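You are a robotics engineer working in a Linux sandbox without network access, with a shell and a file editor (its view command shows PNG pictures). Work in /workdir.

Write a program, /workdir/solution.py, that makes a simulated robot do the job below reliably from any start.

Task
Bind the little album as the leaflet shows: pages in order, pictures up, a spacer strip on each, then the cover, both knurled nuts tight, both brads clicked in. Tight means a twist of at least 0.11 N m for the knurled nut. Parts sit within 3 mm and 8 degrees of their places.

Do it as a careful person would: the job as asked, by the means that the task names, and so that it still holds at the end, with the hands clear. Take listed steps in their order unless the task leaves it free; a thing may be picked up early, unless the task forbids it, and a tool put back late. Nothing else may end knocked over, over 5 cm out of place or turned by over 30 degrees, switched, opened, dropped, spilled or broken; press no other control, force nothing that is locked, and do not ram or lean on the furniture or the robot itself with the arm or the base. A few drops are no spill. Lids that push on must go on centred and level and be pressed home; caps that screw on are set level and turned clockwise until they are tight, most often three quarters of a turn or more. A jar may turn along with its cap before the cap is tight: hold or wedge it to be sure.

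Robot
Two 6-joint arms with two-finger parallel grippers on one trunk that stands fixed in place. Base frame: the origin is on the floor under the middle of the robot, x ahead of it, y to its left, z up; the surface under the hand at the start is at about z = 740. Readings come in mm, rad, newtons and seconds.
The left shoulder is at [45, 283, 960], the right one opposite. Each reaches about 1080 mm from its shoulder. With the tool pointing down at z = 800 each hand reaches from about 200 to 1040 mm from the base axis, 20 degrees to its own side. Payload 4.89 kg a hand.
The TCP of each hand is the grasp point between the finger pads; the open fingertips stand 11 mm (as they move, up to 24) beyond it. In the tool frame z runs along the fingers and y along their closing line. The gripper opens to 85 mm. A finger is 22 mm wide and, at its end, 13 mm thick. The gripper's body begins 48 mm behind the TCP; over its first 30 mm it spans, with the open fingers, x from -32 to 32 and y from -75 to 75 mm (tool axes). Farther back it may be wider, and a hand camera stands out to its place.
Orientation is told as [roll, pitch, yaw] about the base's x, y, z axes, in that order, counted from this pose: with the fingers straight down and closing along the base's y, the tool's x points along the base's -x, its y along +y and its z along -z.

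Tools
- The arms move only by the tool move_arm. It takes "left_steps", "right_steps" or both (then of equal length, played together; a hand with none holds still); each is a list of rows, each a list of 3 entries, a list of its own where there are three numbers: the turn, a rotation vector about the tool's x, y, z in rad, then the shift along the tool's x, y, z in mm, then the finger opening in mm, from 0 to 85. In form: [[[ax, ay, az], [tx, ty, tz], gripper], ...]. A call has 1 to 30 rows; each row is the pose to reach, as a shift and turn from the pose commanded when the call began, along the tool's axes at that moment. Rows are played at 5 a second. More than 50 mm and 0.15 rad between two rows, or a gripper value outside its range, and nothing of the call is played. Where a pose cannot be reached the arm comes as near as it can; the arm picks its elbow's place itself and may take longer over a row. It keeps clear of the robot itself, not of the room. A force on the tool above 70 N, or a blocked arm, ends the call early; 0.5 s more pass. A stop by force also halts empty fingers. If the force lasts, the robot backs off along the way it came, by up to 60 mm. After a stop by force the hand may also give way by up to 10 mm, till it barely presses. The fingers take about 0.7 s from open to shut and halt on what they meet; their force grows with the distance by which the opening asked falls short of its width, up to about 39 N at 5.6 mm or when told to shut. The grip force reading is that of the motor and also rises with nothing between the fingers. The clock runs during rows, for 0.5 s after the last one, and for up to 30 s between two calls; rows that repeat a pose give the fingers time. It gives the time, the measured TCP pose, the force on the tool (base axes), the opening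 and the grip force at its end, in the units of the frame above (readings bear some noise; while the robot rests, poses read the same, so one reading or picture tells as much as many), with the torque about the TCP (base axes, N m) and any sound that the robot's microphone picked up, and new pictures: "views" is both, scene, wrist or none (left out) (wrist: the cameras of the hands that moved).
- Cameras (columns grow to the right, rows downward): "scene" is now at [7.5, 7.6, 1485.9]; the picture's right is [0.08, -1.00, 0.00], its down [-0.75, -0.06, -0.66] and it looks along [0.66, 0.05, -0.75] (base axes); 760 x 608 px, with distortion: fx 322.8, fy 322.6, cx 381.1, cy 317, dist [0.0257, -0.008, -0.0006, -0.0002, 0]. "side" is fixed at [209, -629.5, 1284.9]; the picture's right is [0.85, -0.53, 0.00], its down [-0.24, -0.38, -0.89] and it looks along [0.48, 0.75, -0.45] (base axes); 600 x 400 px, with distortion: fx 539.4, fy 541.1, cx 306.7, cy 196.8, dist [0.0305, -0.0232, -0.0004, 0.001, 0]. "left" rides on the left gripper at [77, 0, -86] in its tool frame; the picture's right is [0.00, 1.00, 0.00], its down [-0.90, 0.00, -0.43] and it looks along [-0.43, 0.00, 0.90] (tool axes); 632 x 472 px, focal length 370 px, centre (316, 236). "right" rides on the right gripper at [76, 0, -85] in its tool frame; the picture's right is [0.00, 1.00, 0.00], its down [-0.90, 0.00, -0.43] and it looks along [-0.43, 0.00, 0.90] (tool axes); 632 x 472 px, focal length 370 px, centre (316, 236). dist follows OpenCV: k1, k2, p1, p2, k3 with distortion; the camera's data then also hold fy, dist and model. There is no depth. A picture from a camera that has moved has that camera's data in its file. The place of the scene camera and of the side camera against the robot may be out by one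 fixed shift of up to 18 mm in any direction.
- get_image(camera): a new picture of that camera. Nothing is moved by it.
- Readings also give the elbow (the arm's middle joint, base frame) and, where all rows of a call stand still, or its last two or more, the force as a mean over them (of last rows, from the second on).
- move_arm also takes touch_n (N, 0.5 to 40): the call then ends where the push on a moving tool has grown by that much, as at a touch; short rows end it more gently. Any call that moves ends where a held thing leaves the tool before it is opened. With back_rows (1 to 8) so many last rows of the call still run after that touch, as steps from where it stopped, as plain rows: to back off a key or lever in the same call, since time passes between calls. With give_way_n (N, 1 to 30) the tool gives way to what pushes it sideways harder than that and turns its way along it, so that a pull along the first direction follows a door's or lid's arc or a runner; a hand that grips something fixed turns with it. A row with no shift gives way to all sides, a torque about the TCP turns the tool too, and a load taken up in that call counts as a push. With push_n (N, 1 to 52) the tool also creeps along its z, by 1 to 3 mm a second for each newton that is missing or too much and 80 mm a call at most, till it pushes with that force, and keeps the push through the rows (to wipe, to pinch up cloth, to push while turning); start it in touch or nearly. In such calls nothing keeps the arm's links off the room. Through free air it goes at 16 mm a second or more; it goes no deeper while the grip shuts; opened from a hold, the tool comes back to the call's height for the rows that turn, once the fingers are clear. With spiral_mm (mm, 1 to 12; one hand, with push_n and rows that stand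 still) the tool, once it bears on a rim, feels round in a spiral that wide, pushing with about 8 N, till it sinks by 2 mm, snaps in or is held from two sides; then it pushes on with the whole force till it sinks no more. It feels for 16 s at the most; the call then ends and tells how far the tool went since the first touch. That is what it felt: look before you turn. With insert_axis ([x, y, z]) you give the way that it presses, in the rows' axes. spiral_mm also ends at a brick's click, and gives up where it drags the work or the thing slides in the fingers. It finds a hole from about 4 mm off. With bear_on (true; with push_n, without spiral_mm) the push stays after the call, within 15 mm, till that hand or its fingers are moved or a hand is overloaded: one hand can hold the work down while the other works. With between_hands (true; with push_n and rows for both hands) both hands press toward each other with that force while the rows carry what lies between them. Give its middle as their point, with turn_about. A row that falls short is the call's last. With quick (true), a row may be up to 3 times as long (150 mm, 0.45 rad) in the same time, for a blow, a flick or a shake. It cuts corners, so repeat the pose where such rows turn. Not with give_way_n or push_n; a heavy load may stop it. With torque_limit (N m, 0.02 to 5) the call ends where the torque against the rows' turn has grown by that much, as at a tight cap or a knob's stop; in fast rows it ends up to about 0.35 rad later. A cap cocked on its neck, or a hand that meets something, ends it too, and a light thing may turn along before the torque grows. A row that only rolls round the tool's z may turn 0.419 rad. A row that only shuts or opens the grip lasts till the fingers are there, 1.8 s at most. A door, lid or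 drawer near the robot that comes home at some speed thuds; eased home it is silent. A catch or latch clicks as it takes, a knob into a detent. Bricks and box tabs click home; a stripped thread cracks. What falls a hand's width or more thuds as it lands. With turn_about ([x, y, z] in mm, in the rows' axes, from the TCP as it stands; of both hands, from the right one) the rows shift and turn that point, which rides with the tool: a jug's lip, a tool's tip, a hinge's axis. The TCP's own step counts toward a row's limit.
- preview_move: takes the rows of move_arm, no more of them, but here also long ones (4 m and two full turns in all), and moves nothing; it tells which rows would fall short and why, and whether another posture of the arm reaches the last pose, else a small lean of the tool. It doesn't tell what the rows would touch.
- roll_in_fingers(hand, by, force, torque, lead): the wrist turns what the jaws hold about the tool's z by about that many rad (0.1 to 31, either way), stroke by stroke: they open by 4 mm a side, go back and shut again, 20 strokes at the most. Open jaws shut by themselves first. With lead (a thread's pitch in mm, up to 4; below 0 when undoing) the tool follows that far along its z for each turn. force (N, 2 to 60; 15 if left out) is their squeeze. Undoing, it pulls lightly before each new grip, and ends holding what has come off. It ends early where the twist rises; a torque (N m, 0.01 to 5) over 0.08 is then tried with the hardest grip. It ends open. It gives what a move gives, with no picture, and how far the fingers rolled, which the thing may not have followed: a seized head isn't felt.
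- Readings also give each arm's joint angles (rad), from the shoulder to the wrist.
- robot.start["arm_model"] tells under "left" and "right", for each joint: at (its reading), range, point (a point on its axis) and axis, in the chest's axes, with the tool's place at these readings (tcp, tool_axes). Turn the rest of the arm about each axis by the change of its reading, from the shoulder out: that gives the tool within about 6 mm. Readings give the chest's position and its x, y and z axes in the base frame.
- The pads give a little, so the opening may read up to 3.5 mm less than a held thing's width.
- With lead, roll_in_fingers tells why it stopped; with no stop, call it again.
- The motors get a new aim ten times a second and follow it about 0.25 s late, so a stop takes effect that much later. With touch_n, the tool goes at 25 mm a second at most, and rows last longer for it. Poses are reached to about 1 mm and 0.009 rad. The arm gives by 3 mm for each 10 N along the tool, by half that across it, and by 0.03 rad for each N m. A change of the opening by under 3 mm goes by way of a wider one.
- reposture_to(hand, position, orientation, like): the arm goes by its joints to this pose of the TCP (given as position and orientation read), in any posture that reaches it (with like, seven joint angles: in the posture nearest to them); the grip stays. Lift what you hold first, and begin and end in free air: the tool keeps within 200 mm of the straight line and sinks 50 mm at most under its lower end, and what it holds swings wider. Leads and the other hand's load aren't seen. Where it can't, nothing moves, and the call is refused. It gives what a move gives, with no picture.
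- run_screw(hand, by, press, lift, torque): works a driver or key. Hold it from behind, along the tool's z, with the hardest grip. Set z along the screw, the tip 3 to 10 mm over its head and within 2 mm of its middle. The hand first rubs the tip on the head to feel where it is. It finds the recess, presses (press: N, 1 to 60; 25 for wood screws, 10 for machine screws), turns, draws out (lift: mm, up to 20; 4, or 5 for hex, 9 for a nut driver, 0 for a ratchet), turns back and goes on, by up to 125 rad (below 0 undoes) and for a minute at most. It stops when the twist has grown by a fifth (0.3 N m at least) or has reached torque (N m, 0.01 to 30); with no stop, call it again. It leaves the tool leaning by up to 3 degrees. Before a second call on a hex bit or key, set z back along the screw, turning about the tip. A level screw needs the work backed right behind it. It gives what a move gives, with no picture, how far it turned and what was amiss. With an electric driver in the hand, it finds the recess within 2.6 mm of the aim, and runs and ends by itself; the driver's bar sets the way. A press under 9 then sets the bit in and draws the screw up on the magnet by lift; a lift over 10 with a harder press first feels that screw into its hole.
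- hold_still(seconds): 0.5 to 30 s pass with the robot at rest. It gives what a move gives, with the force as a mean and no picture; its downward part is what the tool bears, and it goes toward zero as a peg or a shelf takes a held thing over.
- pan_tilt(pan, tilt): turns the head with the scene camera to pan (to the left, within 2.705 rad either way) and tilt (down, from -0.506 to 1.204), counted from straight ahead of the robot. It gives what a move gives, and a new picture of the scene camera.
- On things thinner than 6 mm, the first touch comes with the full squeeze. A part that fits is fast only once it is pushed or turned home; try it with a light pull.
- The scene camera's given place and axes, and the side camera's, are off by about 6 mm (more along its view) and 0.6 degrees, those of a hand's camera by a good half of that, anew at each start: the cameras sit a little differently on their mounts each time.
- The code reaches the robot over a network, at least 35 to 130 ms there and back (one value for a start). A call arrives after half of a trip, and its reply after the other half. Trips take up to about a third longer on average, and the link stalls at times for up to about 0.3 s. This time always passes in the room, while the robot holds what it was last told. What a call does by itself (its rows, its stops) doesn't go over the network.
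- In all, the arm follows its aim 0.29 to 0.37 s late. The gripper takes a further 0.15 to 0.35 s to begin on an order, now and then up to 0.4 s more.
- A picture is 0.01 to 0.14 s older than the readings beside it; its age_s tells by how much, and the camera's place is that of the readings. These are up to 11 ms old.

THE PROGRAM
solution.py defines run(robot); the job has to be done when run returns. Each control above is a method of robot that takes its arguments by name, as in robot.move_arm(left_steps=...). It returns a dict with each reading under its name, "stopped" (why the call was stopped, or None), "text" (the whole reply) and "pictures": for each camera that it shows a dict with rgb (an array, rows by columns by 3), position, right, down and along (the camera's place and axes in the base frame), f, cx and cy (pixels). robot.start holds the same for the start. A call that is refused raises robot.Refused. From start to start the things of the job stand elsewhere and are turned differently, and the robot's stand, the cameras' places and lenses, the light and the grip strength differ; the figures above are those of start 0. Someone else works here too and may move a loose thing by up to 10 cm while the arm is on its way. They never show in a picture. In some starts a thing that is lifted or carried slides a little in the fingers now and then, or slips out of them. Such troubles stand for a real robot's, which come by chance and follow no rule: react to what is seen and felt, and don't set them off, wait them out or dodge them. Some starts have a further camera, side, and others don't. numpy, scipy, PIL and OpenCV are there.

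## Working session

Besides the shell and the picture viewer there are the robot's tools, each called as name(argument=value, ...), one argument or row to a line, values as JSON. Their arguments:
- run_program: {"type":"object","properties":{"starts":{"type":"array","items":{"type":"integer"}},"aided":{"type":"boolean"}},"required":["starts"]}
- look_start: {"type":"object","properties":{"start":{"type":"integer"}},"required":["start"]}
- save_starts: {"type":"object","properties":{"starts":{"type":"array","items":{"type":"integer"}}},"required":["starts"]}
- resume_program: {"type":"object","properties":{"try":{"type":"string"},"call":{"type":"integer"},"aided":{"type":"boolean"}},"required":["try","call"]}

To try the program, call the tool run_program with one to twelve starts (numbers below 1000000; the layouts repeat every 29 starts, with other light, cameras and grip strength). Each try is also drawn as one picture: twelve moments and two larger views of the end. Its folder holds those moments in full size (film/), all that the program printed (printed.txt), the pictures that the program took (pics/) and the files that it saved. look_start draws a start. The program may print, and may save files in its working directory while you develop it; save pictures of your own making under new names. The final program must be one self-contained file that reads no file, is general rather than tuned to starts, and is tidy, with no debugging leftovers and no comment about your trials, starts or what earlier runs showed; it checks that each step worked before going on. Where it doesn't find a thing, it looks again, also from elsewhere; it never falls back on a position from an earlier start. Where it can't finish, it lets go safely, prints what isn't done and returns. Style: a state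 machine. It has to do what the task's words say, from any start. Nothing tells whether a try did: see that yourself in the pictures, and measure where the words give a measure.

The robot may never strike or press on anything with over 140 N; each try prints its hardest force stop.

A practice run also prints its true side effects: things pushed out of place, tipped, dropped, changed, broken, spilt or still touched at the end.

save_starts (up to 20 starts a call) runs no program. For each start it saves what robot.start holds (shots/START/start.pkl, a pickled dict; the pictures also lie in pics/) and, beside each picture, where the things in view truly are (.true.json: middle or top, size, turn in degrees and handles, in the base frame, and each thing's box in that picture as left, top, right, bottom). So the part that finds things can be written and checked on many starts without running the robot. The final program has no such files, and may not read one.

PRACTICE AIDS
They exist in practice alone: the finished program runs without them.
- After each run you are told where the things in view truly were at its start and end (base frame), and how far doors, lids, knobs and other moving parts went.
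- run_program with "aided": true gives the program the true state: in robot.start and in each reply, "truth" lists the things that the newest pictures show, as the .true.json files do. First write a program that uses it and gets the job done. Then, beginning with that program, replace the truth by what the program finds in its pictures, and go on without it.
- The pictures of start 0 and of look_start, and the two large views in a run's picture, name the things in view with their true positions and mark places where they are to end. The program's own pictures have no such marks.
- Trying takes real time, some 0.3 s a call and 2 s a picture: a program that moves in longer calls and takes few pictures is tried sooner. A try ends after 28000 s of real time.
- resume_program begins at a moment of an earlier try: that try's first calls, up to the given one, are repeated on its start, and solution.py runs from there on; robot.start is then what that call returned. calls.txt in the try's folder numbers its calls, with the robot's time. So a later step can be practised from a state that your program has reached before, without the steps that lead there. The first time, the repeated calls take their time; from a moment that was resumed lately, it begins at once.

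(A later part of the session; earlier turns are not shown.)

View /workdir/tmp/m.png

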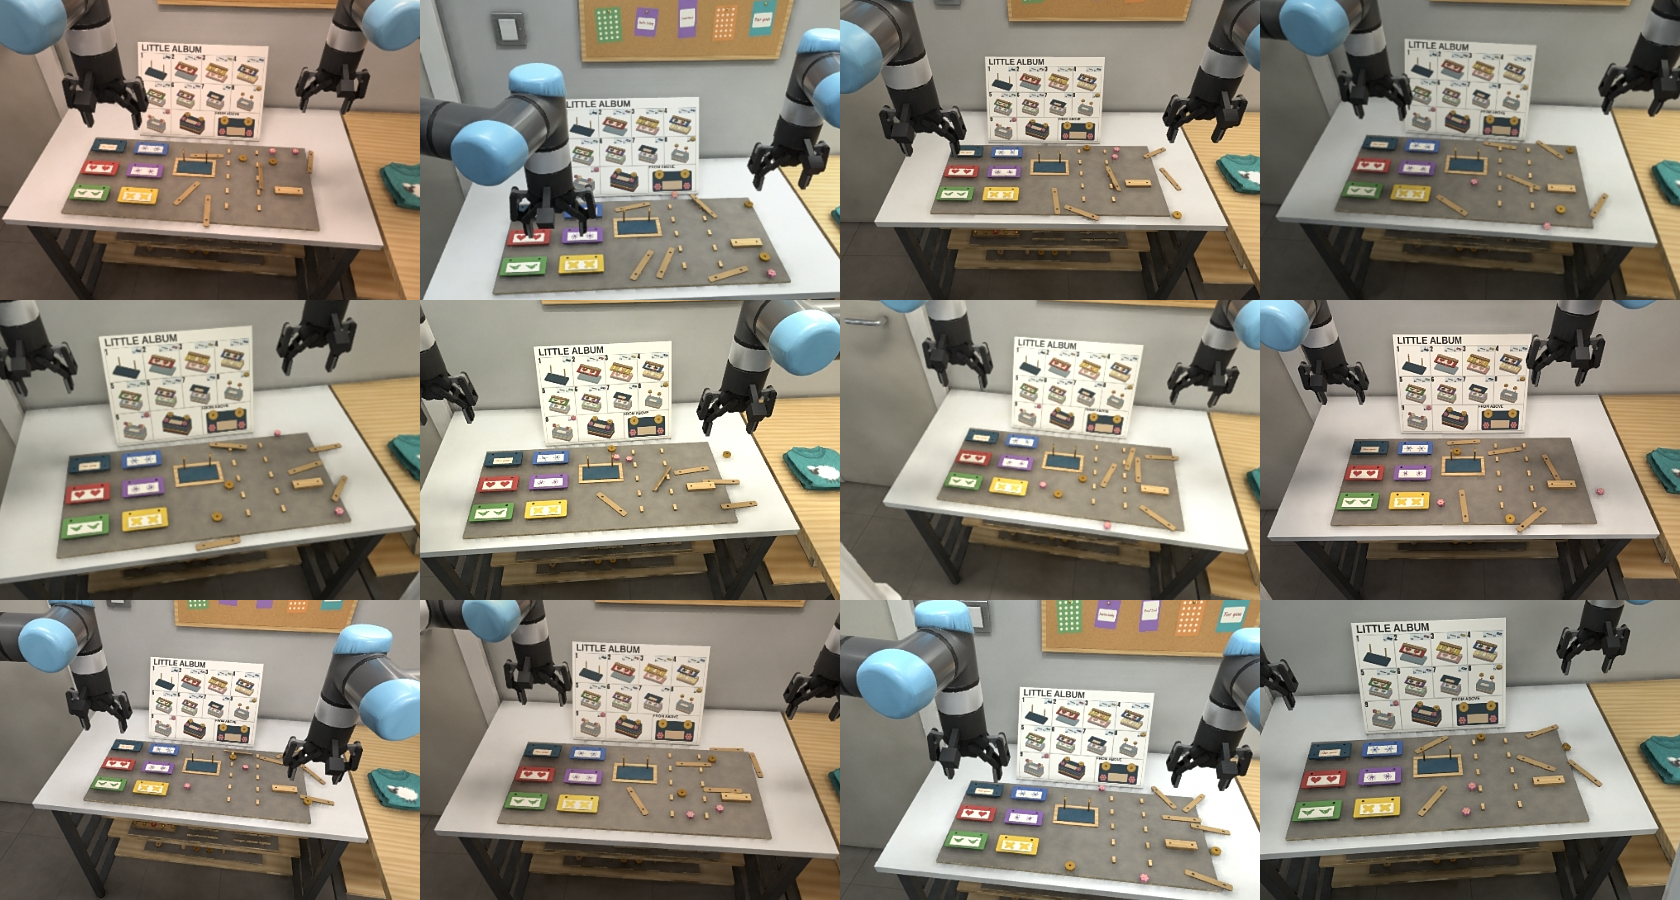

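```bash
cd /workdir; cat > tmp/summ2.py <<'E'
import json,pickle,glob,numpy as np
for s in range(29):
    th={}
    for f in glob.glob(f'shots/{s}/pics/*.true.json'):
        for t in json.load(open(f))['things']:
            th[(t['name'],tuple(t['centre']))]=t
    p=[t for t in th.values() if t['name']=='purple page'][0]
    B=np.array(p['centre'][:2])+[32,-152]
    pg={t['name'][:3]:(tuple(int(v) for v in np.array(t['centre'][:2])-B),t['yaw']) for t in th.values() if 'page' in t['name'] or 'cover' in t['name']}
    print('==',s,'back',B, pg if s<2 else set(v[1] for v in pg.values()), [pg[k][0] for k in ('red','yel','blu','gre','fro')]==[(-32,295),(-135,152),(71,152),(-135,295),(71,295)])
    for nm in ('spacer strip','knurled nut','daisy brad'):
        print('   ',nm[:6],' | '.join('%d,%d z%d y%d t%d'%(*(np.array(t['centre'][:2])-B),t['centre'][2],t['yaw'],t['tilt']) for t in th.values() if t['name']==nm))
    o=[t for t in th.values() if not any(k in t['name'] for k in ('page','cover','strip','nut','brad','board'))]
    if o: print(o)
E
python3 tmp/summ2.py
```

```text
== 0 back [733. 105.] {'red': ((-32, 295), -90.0), 'yel': ((-135, 152), -90.0), 'blu': ((71, 152), -90.0), 'gre': ((-135, 295), -90.0), 'pur': ((-32, 152), -90.0), 'fro': ((71, 295), -90.0)} True
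    spacer 57,-34 z751 y-87 t0 | -23,-207 z756 y180 t44 | -166,-52 z751 y1 t0 | -108,12 z751 y147 t0 | 61,-370 z748 y169 t20
    knurle 49,-152 z755 y-82 t0 | 41,-248 z755 y-40 t0
    daisy  93,-323 z757 y-175 t0 | 90,-249 z757 y31 t0
== 1 back [833. -95.] {'red': ((-32, 295), -90.0), 'yel': ((-135, 152), -90.0), 'blu': ((71, 152), -90.0), 'gre': ((-135, 295), -90.0), 'pur': ((-32, 152), -90.0), 'fro': ((71, 295), -90.0)} True
    spacer -139,-1 z751 y-32 t0 | -179,-211 z751 y107 t0 | -134,-62 z751 y154 t0 | 91,5 z751 y-75 t0 | 76,-205 z759 y31 t14
    knurle -133,-317 z755 y-145 t0 | 80,-345 z755 y-21 t0
    daisy  146,-131 z752 y-87 t134 | -188,-314 z757 y-8 t0
== 2 back [833.   5.] {-90.0} True
    spacer -154,-20 z751 y6 t0 | 85,-378 z749 y125 t8 | -59,-209 z758 y14 t18 | -42,-402 z742 y19 t0 | -201,-96 z751 y65 t0
    knurle -204,-379 z746 y-166 t0 | 101,-135 z755 y-50 t0
    daisy  90,-241 z757 y-46 t0 | 49,-229 z757 y-35 t0
== 3 back [733.  55.] {-90.0} True
    spacer -126,-389 z747 y148 t8 | -58,-176 z751 y-116 t0 | 102,-105 z751 y-99 t0 | -164,30 z751 y-123 t0 | 96,-269 z751 y-135 t0
    knurle -159,-275 z755 y160 t0 | 91,-334 z755 y-68 t0
    daisy  -212,-235 z748 y-146 t37 | -77,-29 z757 y50 t0
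== 4 back [633. -95.] {-90.0} True
    spacer -102,-370 z749 y-40 t10 | -219,-17 z742 y93 t0 | 52,-390 z748 y-80 t6 | -19,-303 z751 y-76 t0 | 90,-102 z760 y-107 t4
    knurle -56,-76 z755 y60 t0 | -153,-26 z755 y-17 t0
    daisy  124,-262 z757 y-149 t0 | -180,-333 z757 y136 t0
== 5 back [733.   5.] {-90.0} True
    spacer -123,-25 z751 y41 t0 | -9,-275 z751 y-83 t0 | -61,-352 z751 y86 t0 | -150,-379 z749 y99 t7 | -42,-179 z757 y146 t52
    knurle 59,-405 z746 y166 t0 | 101,-39 z755 y-20 t0
    daisy  47,-90 z757 y23 t0 | 58,-51 z757 y21 t0
== 6 back [683.  55.] {-90.0} True
    spacer 2,-242 z751 y-1 t0 | -35,-150 z751 y160 t0 | -176,-287 z751 y54 t0 | 70,-322 z751 y-85 t0 | 48,-219 z751 y167 t0
    knurle -140,0 z755 y-165 t0 | -68,-69 z755 y116 t0
    daisy  -113,50 z757 y-70 t0 | -223,-149 z748 y-95 t0
== 7 back [633.   5.] {-90.0} True
    spacer -9,-270 z751 y-166 t0 | -148,0 z751 y6 t0 | 103,-3 z751 y94 t0 | -193,-184 z751 y130 t0 | 62,-134 z751 y-79 t0
    knurle 56,19 z755 y-60 t0 | -196,-124 z755 y19 t0
    daisy  -143,64 z757 y-22 t0 | -101,-396 z748 y-140 t0
== 8 back [833. 105.] {-90.0} True
    spacer -108,-388 z748 y-94 t6 | 95,-125 z756 y-94 t42 | 18,-390 z747 y-138 t7 | 119,-314 z751 y-56 t0 | 66,-260 z751 y75 t0
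    knurle 61,-108 z755 y-34 t0 | -128,-355 z755 y78 t0
    daisy  -111,35 z757 y28 t0 | 9,-155 z757 y-77 t0
== 9 back [733.   5.] {-90.0} True
    spacer -107,-10 z751 y-151 t0 | 136,-294 z742 y-88 t0 | 73,-375 z742 y-176 t0 | -51,-254 z751 y-89 t0 | 51,-179 z751 y-89 t0
    knurle -75,-136 z755 y-149 t0 | 73,-237 z755 y-129 t0
    daisy  -125,-235 z757 y-143 t0 | -153,-154 z757 y29 t0
== 10 back [733.   5.] {-90.0} True
    spacer -180,-335 z751 y-109 t0 | 111,-268 z751 y31 t0 | -6,-381 z749 y87 t7 | 96,-357 z751 y-42 t0 | 23,-307 z751 y-90 t0
    knurle -186,6 z755 y-26 t0 | -83,-378 z746 y23 t0
    daisy  123,-76 z757 y-10 t0 | -200,-177 z757 y79 t0
== 11 back [683.   5.] {-90.0} True
    spacer 118,-314 z751 y-68 t0 | -118,16 z751 y143 t0 | -51,-392 z747 y36 t7 | 87,14 z751 y123 t0 | -10,-268 z751 y58 t0
    knurle 101,-129 z755 y9 t0 | 50,-368 z748 y-97 t28
    daisy  -86,-85 z757 y180 t0 | -165,-64 z757 y92 t0
[{'name': 'folded teal baby t-shirt', 'centre': [658.0, -656.0, 770.0], 'size': [163.0, 178.0, 20.0], 'yaw': -89.0, 'tilt': 0, 'foot_top_z': [758.0, 782.0]}]
== 12 back [683. -45.] {-90.0} True
    spacer -176,-124 z751 y71 t0 | -97,32 z751 y154 t0 | 48,-220 z751 y-90 t0 | 53,-106 z760 y174 t0 | -155,-164 z760 y81 t0
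    knurle 78,-80 z755 y-80 t0 | -203,-262 z755 y99 t0
    daisy  -155,-320 z757 y-148 t0 | -113,-294 z757 y103 t0
== 13 back [733. 105.] {-90.0} True
    spacer -177,-114 z751 y-72 t0 | -124,-338 z751 y-109 t0 | -11,-181 z751 y178 t0 | 93,-314 z751 y-97 t0 | -6,-399 z747 y-51 t6
    knurle -68,-58 z755 y135 t0 | -151,-421 z746 y-178 t0
    daisy  117,-2 z757 y-144 t0 | -120,-43 z757 y-124 t0
== 14 back [683. -95.] {-90.0} True
    spacer -190,141 z751 y96 t0 | -196,-50 z751 y76 t0 | -77,-172 z756 y-43 t6 | -140,62 z751 y1 t0 | 62,-56 z751 y-101 t0
    knurle 107,67 z755 y-49 t0 | -120,-347 z755 y156 t0
    daisy  -25,-282 z757 y-5 t0 | -149,-31 z757 y-175 t0
== 15 back [633. -95.] {-90.0} True
    spacer -2,-381 z748 y123 t7 | -103,-383 z748 y44 t8 | -137,-198 z757 y-102 t52 | -194,-157 z751 y-77 t0 | -89,-15 z751 y89 t0
    knurle 70,48 z755 y-41 t0 | 142,-290 z746 y103 t0
    daisy  69,-238 z757 y177 t0 | 17,-109 z766 y-121 t0
== 16 back [683.  55.] {-90.0} True
    spacer -132,14 z751 y25 t0 | -92,-378 z747 y-21 t12 | 75,-338 z751 y49 t0 | -201,-220 z751 y102 t0 | -7,-260 z751 y53 t0
    knurle -68,-57 z755 y-26 t0 | 135,-239 z748 y-5 t23
    daisy  -134,-234 z757 y-89 t0 | -176,-345 z757 y-73 t0
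== 17 back [683. -95.] {-90.0} True
    spacer -109,-188 z756 y100 t42 | -89,-54 z756 y71 t5 | 65,-12 z751 y-101 t0 | -50,-344 z751 y84 t0 | -6,-414 z742 y45 t0
    knurle -172,-143 z755 y-152 t0 | 106,-318 z755 y115 t0
    daisy  -195,-90 z757 y87 t0 | -153,-12 z757 y77 t0
== 18 back [783. -95.] {-90.0} True
    spacer -120,31 z751 y57 t0 | -158,-296 z751 y160 t0 | 140,-279 z747 y-107 t14 | 83,-111 z760 y65 t10 | 79,-211 z756 y-168 t41
    knurle 80,-47 z755 y129 t0 | 56,-322 z755 y-105 t0
    daisy  -187,-137 z757 y65 t0 | -168,-190 z757 y19 t0
== 19 back [783. -45.] {-90.0} True
    spacer -186,-258 z751 y46 t0 | -97,-116 z758 y-169 t22 | -126,-386 z742 y0 t0 | 117,-308 z751 y-28 t0 | -31,-165 z751 y132 t0
    knurle 89,-8 z755 y167 t0 | 29,-401 z746 y-94 t0
    daisy  88,-208 z757 y8 t40 | -73,-44 z757 y-170 t0
== 20 back [733.   5.] {-90.0} True
    spacer -139,-218 z758 y-81 t8 | 83,-201 z760 y-72 t0 | 71,-355 z751 y-68 t0 | -200,-243 z751 y109 t0 | -201,-82 z751 y65 t0
    knurle -116,-341 z755 y-68 t0 | -163,-333 z755 y45 t0
    daisy  100,-71 z757 y-156 t0 | -57,-111 z757 y-154 t0
== 21 back [633. -45.] {-90.0} True
    spacer -3,-413 z742 y54 t0 | -144,13 z751 y-122 t0 | -185,-276 z751 y53 t0 | -97,-41 z751 y146 t0 | 89,-317 z751 y-119 t0
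    knurle 60,-204 z755 y-16 t0 | -7,-220 z755 y75 t0
    daisy  -21,-98 z757 y3 t39 | -44,-182 z757 y11 t0
== 22 back [833.  55.] {-90.0} True
    spacer -6,-399 z747 y72 t5 | 61,-372 z749 y-76 t8 | -97,60 z751 y0 t0 | -164,-248 z751 y144 t0 | -139,-337 z751 y179 t0
    knurle -68,-429 z746 y66 t0 | 47,-182 z755 y10 t0
    daisy  -213,3 z747 y166 t31 | 92,-284 z757 y-174 t0
== 23 back [683.   5.] {-90.0} True
    spacer -176,38 z751 y-9 t0 | -116,-388 z742 y-19 t0 | -140,-75 z751 y1 t0 | -176,-242 z751 y-67 t0 | 64,-286 z751 y72 t0
    knurle 109,-130 z755 y156 t0 | -31,-266 z755 y-24 t0
    daisy  -19,-410 z748 y0 t0 | 116,-325 z757 y-85 t0
== 24 back [833. -95.] {-90.0} True
    spacer -26,-375 z749 y-65 t8 | 84,3 z751 y-65 t0 | -129,-146 z756 y-112 t5 | 62,-198 z757 y143 t52 | 99,-297 z751 y-169 t0
    knurle -132,-351 z755 y-174 t0 | 108,-176 z755 y77 t0
    daisy  -153,-54 z757 y-132 t0 | 71,-378 z748 y-130 t0
== 25 back [733. 105.] {-90.0} True
    spacer -176,30 z751 y-117 t0 | -157,-184 z758 y139 t11 | -86,-42 z751 y-102 t0 | 122,-305 z751 y-59 t0 | 37,-414 z742 y29 t0
    knurle -24,-266 z755 y29 t0 | -136,-292 z755 y159 t0
    daisy  -185,-84 z757 y-26 t0 | 98,-61 z757 y43 t0
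== 26 back [833. 105.] {-90.0} True
    spacer -13,-352 z751 y129 t0 | -152,7 z751 y67 t0 | -99,-52 z751 y-162 t0 | -119,-172 z751 y-99 t0 | 107,-48 z751 y63 t0
    knurle 180,-262 z746 y-9 t0 | -165,-284 z755 y-107 t0
    daisy  116,-144 z757 y-122 t0 | -26,-250 z757 y-99 t0
== 27 back [833.  55.] {-90.0} True
    spacer -136,-117 z757 y-83 t52 | -181,2 z751 y-85 t0 | 71,-363 z750 y62 t9 | 57,-124 z757 y146 t6 | -101,-400 z747 y-54 t6
    knurle 106,-31 z755 y-122 t0 | -3,-231 z755 y119 t0
    daisy  131,-281 z748 y55 t36 | -63,-50 z757 y-89 t0
== 28 back [733.  55.] {-90.0} True
    spacer -7,-203 z751 y119 t0 | -39,-402 z747 y-118 t5 | 94,-312 z751 y84 t0 | -173,-233 z751 y-34 t0 | -148,18 z751 y75 t0
    knurle 6,-146 z755 y88 t0 | -159,-267 z755 y-47 t0
    daisy  -71,-1 z757 y-130 t0 | 37,-88 z757 y112 t0
```

```bash
cd /workdir; python3 -c "
import cv2,numpy as np
a=cv2.imread('shots/0/pics/000_left.png');b=cv2.imread('shots/0/pics/000_right.png')
cv2.imwrite('tmp/m.png',cv2.resize(np.hstack([b,a]),None,fx=1.5,fy=1.5,interpolation=cv2.INTER_CUBIC))
"
```

```text
(no output)
```

View /workdir/tmp/m.png

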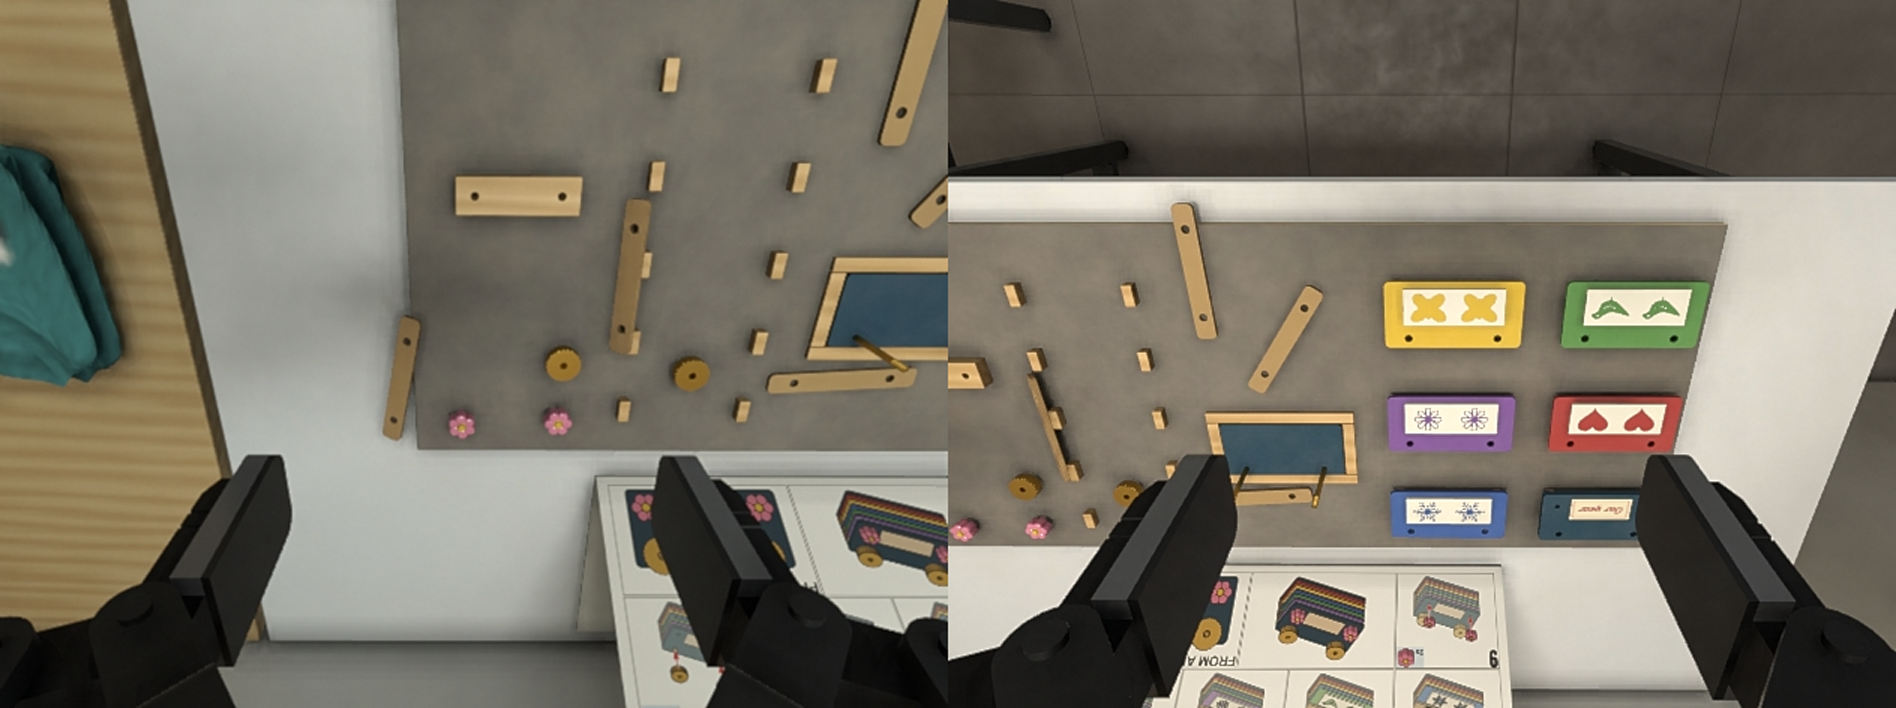

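```bash
cd /workdir; mkdir -p dev; cat > dev/lib0.py <<'E'
import math, pickle
import numpy as np, cv2
from scipy.spatial.transform import Rotation as Rot
R0=np.diag([-1.,1.,-1.])
def rpy(r=0,p=0,y=0): return Rot.from_euler('xyz',[r,p,y]).as_matrix()@R0
def torpy(R): return Rot.from_matrix(R@R0).as_euler('xyz')
class Arm:
    def __init__(s,robot,side):
        s.robot=robot; s.side=side; s.take(robot.start); s.grip=min(85.,max(0.,s.width))
    def take(s,r):
        s.r=r; s.p=np.array(r[s.side+'_position'],float); s.R=rpy(*r[s.side+'_orientation'])
        s.width=r[s.side+'_grip_width']; s.F=np.array(r[s.side+'_wrist_force']); s.T=np.array(r[s.side+'_wrist_torque'])
    def rows(s,p,R,grip,step=40,rstep=0.14,hold=0):
        d=s.R.T@(np.array(p,float)-s.p); rv=Rot.from_matrix(s.R.T@R).as_rotvec()
        n=max(1,int(math.ceil(np.linalg.norm(d)/step)),int(math.ceil(np.linalg.norm(rv)/rstep)))
        rows=[[(rv*k/n).tolist(),(d*k/n).tolist(),float(grip)] for k in range(1,n+1)]
        return rows+[rows[-1]]*hold
    def go(s,p=None,R=None,grip=None,step=40,rstep=0.14,hold=0,**kw):
        p=s.p if p is None else p; R=s.R if R is None else R
        if grip is not None: s.grip=grip
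        while True:
            rows=s.rows(p,R,s.grip,step,rstep,hold)
            if len(rows)>30:
                r=s.robot.move_arm(**{s.side+'_steps':rows[:25]}); s.take(r)
                if r['stopped']: break
                continue
            r=s.robot.move_arm(**{s.side+'_steps':rows},**kw); s.take(r); break
        print(s.side,'go',np.round(p,1),np.round(torpy(R),3),s.grip,kw,'->',s.p,r[s.side+'_orientation'],'w',s.width,'gf',r[s.side+'_grip_force'],'F',s.F,'T',s.T,'t',r['time_s'],r['stopped'],r.get('sound',''))
        return r
    def pic(s):
        return s.robot.get_image(camera=s.side)['pictures'][s.side]
    def look(s,target,dist,R):
        along=R@np.array([-0.43,0,0.9028]); cam=np.array(target,float)-along*dist
        s.go(cam-R@np.array([77,0,-86.]),R)
        return s.pic()
E
cat > dev/e1.py <<'E'
def run(robot):
    L=Arm(robot,'left'); Rr=Arm(robot,'right')
    B=np.array([733.,105,749])
    Rr.go([600,-350,1030])
    L.look(B+[200,0,120],330,rpy(0,-0.6,0))
    L.look(B+[215,60,170],220,rpy(0,-0.6,0))
    L.look(B+[215,-60,170],220,rpy(0,-0.6,0))
    L.look(B+[180,60,100],230,rpy(0,-0.5,0))
    L.look(B+[180,-60,100],230,rpy(0,-0.5,0))
    L.go(B+[0,0,250],rpy())
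    L.look(B+[10,0,20],200,rpy())
    L.look(B+[10,0,20],200,rpy(0,0.44,0))
    L.look(B+[71,295,15],180,rpy(0,0.44,0))
    L.look(B+[-32,295,15],180,rpy(0,0.44,0))
    L.look(B+[-135,295,15],180,rpy(0,-0.7,0))
    L.go([500,400,1030],rpy())
    Rr.look(B+[70,-250,10],190,rpy(0,0,0))
    Rr.look(B+[70,-250,10],200,rpy(0,-0.6,0))
    print(Rr.r['text'])
    print(Rr.r.keys())
E
cat dev/lib0.py dev/e1.py > solution.py
```

```text
(no output)
```

run_program(
  starts=[0],
  aided=true,
)

```text
start 0: the program ran to its end; ended at 28 s after 27 calls; force stops 0; side effects: none; picture: runs/003_start0/film.png
truly, at the start (base frame, mm): red page middle [701.0, 400.0, 761.0], turned -90.0 degrees; spacer strip middle [790.0, 71.0, 751.0], turned -87.0 degrees; yellow page middle [598.0, 257.0, 761.0], turned -90.0 degrees; spacer strip middle [710.0, -102.0, 756.0], turned 180.0 degrees; blue page middle [804.0, 257.0, 761.0], turned -90.0 degrees; spacer strip middle [567.0, 53.0, 751.0], turned 1.0 degrees; green page middle [598.0, 400.0, 761.0], turned -90.0 degrees; spacer strip middle [625.0, 117.0, 751.0], turned 147.0 degrees; purple page middle [701.0, 257.0, 761.0], turned -90.0 degrees; spacer strip middle [794.0, -265.0, 748.0], turned 169.0 degrees; front cover middle [804.0, 400.0, 761.0], turned -90.0 degrees; knurled nut middle [782.0, -47.0, 755.0], turned -82.0 degrees; knurled nut middle [774.0, -143.0, 755.0], turned -40.0 degrees; daisy brad middle [826.0, -218.0, 757.0], turned -175.0 degrees; daisy brad middle [823.0, -144.0, 757.0], turned 31.0 degrees; album project board middle [693.0, 105.0, 750.0], turned -90.0 degrees
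truly, at the end (base frame, mm): red page middle [701.0, 400.0, 761.0], turned -90.0 degrees; spacer strip middle [790.0, 71.0, 751.0], turned -87.0 degrees; yellow page middle [598.0, 257.0, 761.0], turned -90.0 degrees; spacer strip middle [710.0, -102.0, 756.0], turned 180.0 degrees; blue page middle [804.0, 257.0, 761.0], turned -90.0 degrees; spacer strip middle [567.0, 53.0, 751.0], turned 1.0 degrees; green page middle [598.0, 400.0, 761.0], turned -90.0 degrees; spacer strip middle [625.0, 117.0, 751.0], turned 147.0 degrees; purple page middle [701.0, 257.0, 761.0], turned -90.0 degrees; spacer strip middle [794.0, -265.0, 748.0], turned 169.0 degrees; front cover middle [804.0, 400.0, 761.0], turned -90.0 degrees; knurled nut middle [782.0, -47.0, 755.0], turned -82.0 degrees; knurled nut middle [774.0, -143.0, 755.0], turned -40.0 degrees; daisy brad middle [826.0, -218.0, 757.0], turned -175.0 degrees; daisy brad middle [823.0, -144.0, 757.0], turned 31.0 degrees; back cover middle [733.0, 105.0, 778.0], turned -90.0 degrees
0.1] T [ 0.   -0.02 -0.01] t 13.0 None 
left go [775.1 105.  858.4] [0.   0.44 0.  ] 85.0 {} -> [776.5 105.8 860.2] [-0.003, 0.436, 0.002] w 85.4 gf 0.0 F [ 0.2 -0.4  0.3] T [ 0.06 -0.01  0.  ] t 14.5 None 
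left go [836.2 400.  833.4] [0.   0.44 0.  ] 85.0 {} -> [836.8 400.5 832.7] [-0.002, 0.441, -0.005] w 85.4 gf 0.1 F [-0.3  0.8  0. ] T [0.01 0.02 0.02] t 16.9 None 
left go [733.2 400.  833.4] [0.   0.44 0.  ] 85.0 {} -> [732.9 400.9 834.6] [0.0, 0.443, 0.005] w 85.4 gf 0.0 F [ 1.2  0.4 -0.1] T [-0.02  0.02  0.02] t 18.2 None 
left go [548.4 400.  822.3] [ 0.  -0.7  0. ] 85.0 {} -> [548.6 399.4 821.4] [0.004, -0.698, -0.004] w 85.4 gf 0.1 F [ 0.4  0.4 -0.1] T [-0.03 -0.02 -0.04] t 20.8 None 
left go [ 500  400 1030] [0. 0. 0.] 85.0 {} -> [ 501.1  400.1 1030.2] [-0.002, -0.002, -0.005] w 85.4 gf 0.0 F [-0.2  0.6  0.7] T [-0.05  0.01 -0.01] t 22.9 None 
right go [ 798.3 -145.   844.5] [0. 0. 0.] 85.0 {} -> [ 796.7 -146.3  846.1] [-0.004, 0.0, 0.0] w 85.3 gf 0.1 F [-0.2  0.2 -0.1] T [ 0.   -0.03 -0.03] t 26.2 None 
right go [ 742.2 -145.   832. ] [ 0.  -0.6  0. ] 85.0 {} -> [ 742.2 -144.8  832.4] [-0.002, -0.599, 0.002] w 85.3 gf 0.1 F [ 0.4  1.  -0.4] T [-0.02  0.01  0.  ] t 27.9 None 
time_s: 27.9
left_position: [501.1, 400.3, 1030.2]
left_orientation: [-0.002, -0.002, -0.005]
left_wrist_force: [-0.8, 0.7, 0.2]
left_wrist_torque: [0.01, -0.02, 0.02]
left_grip_width: 85.4
left_grip_force: 0.0
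left_joint angles: [-0.265, -0.133, 0.0, 1.986, 1.854, 1.569, -0.271]
left_elbow: [8.6, 398.1, 1380.6]
right_position: [742.2, -144.8, 832.4]
right_orientation: [-0.002, -0.599, 0.002]
right_wrist_force: [0.4, 1.0, -0.4]
right_wrist_torque: [-0.02, 0.01, 0.0]
right_grip_width: 85.3
right_grip_force: 0.1
right_joint angles: [0.246, 0.695, 0.0, 1.785, 3.065, 1.71, 0.204]
right_elbow: [321.2, -347.9, 1287.7]
right joints allow a turn about the tool's z of: [2.793, -3.142]
chest position: [0.0, -0.1, 960.0]
chest axes: [[1.0, -0.0001, 0.0], [0.0001, 1.0, 0.0], [0.0, 0.0, 1.0]]
head pan, tilt: [0.082, 0.85]
dict_keys(['stopped', 'text', 'time_s', 'left_position', 'left_orientation', 'left_wrist_force', 'left_wrist_torque', 'left_grip_width', 'left_grip_force', 'left_joint angles', 'left_elbow', 'right_position', 'right_orientation', 'right_wrist_force', 'right_wrist_torque', 'right_grip_width', 'right_grip_force', 'right_joint angles', 'right_elbow', "right joints allow a turn about the tool's z of", 'chest position', 'chest axes', 'head pan, tilt', 'truth', 'pictures'])
```

```bash
cd /workdir; ls -R runs/003_start0 | head -70; cat runs/003_start0/calls.txt | cut -c1-200 | head; cat > dev/mont.py <<'E'
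import sys,cv2,numpy as np,glob
# usage: mont.py out cols scale files...
out,cols,sc=sys.argv[1],int(sys.argv[2]),float(sys.argv[3]); fs=sys.argv[4:]
ims=[]
for f in fs:
    crop=None
    if ':' in f: f,c=f.split(':'); crop=[int(x) for x in c.split(',')]
    im=cv2.imread(f)
    if crop: im=im[crop[1]:crop[3],crop[0]:crop[2]]
    im=cv2.resize(im,None,fx=sc,fy=sc,interpolation=cv2.INTER_CUBIC if sc>1 else cv2.INTER_AREA)
    cv2.putText(im,f.split('/')[-1][:-4],(3,12),0,0.45,(0,0,255),1)
    ims.append(im)
h=max(i.shape[0] for i in ims);w=max(i.shape[1] for i in ims)
n=(len(ims)+cols-1)//cols
M=np.zeros((n*h,cols*w,3),np.uint8)
for k,i in enumerate(ims): M[k//cols*h:k//cols*h+i.shape[0],k%cols*w:k%cols*w+i.shape[1]]=i
cv2.imwrite(out,M)
E
```

```text
runs/003_start0:
calls.txt
film
film.png
pics
printed.txt
solution.py

runs/003_start0/film:
00_0s.png
01_5s.png
02_5s.png
03_12s.png
04_12s.png
05_17s.png
06_17s.png
07_23s.png
08_23s.png
09_28s.png
10_28s.png
11_28s.png

runs/003_start0/pics:
000_left.json
000_left.png
000_right.json
000_right.png
000_scene.json
000_scene.png
000_side.json
000_side.png
003_left.json
003_left.png
006_left.json
006_left.png
008_left.json
008_left.png
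010_left.json
010_left.png
012_left.json
012_left.png
016_left.json
016_left.png
018_left.json
018_left.png
021_left.json
021_left.png
023_left.json
023_left.png
025_left.json
025_left.png
029_right.json
029_right.png
031_right.json
031_right.png
1 1.5 s move_arm
2 3.8 s move_arm
3 3.9 s get_image
4 5.3 s move_arm
5 5.4 s get_image
6 6.8 s move_arm
7 6.9 s get_image
8 8.3 s move_arm
9 8.4 s get_image
10 9.8 s move_arm
```

```bash
cd /workdir; P=runs/003_start0/pics; python3 -c "
import cv2,numpy as np
ims=[cv2.imread('$P/%03d_left.png'%k)[::-1,::-1] for k in (6,8,10,12)]
M=np.vstack([np.hstack(ims[:2]),np.hstack(ims[2:])])
cv2.imwrite('tmp/m.png',cv2.resize(M,None,fx=1.4,fy=1.4,interpolation=cv2.INTER_CUBIC))
"; python3 dev/mont.py tmp/m2.png 3 1 $P/016_left.png $P/018_left.png $P/021_left.png $P/023_left.png $P/025_left.png $P/029_right.png $P/031_right.png $P/003_left.png
```

```text
(no output)
```

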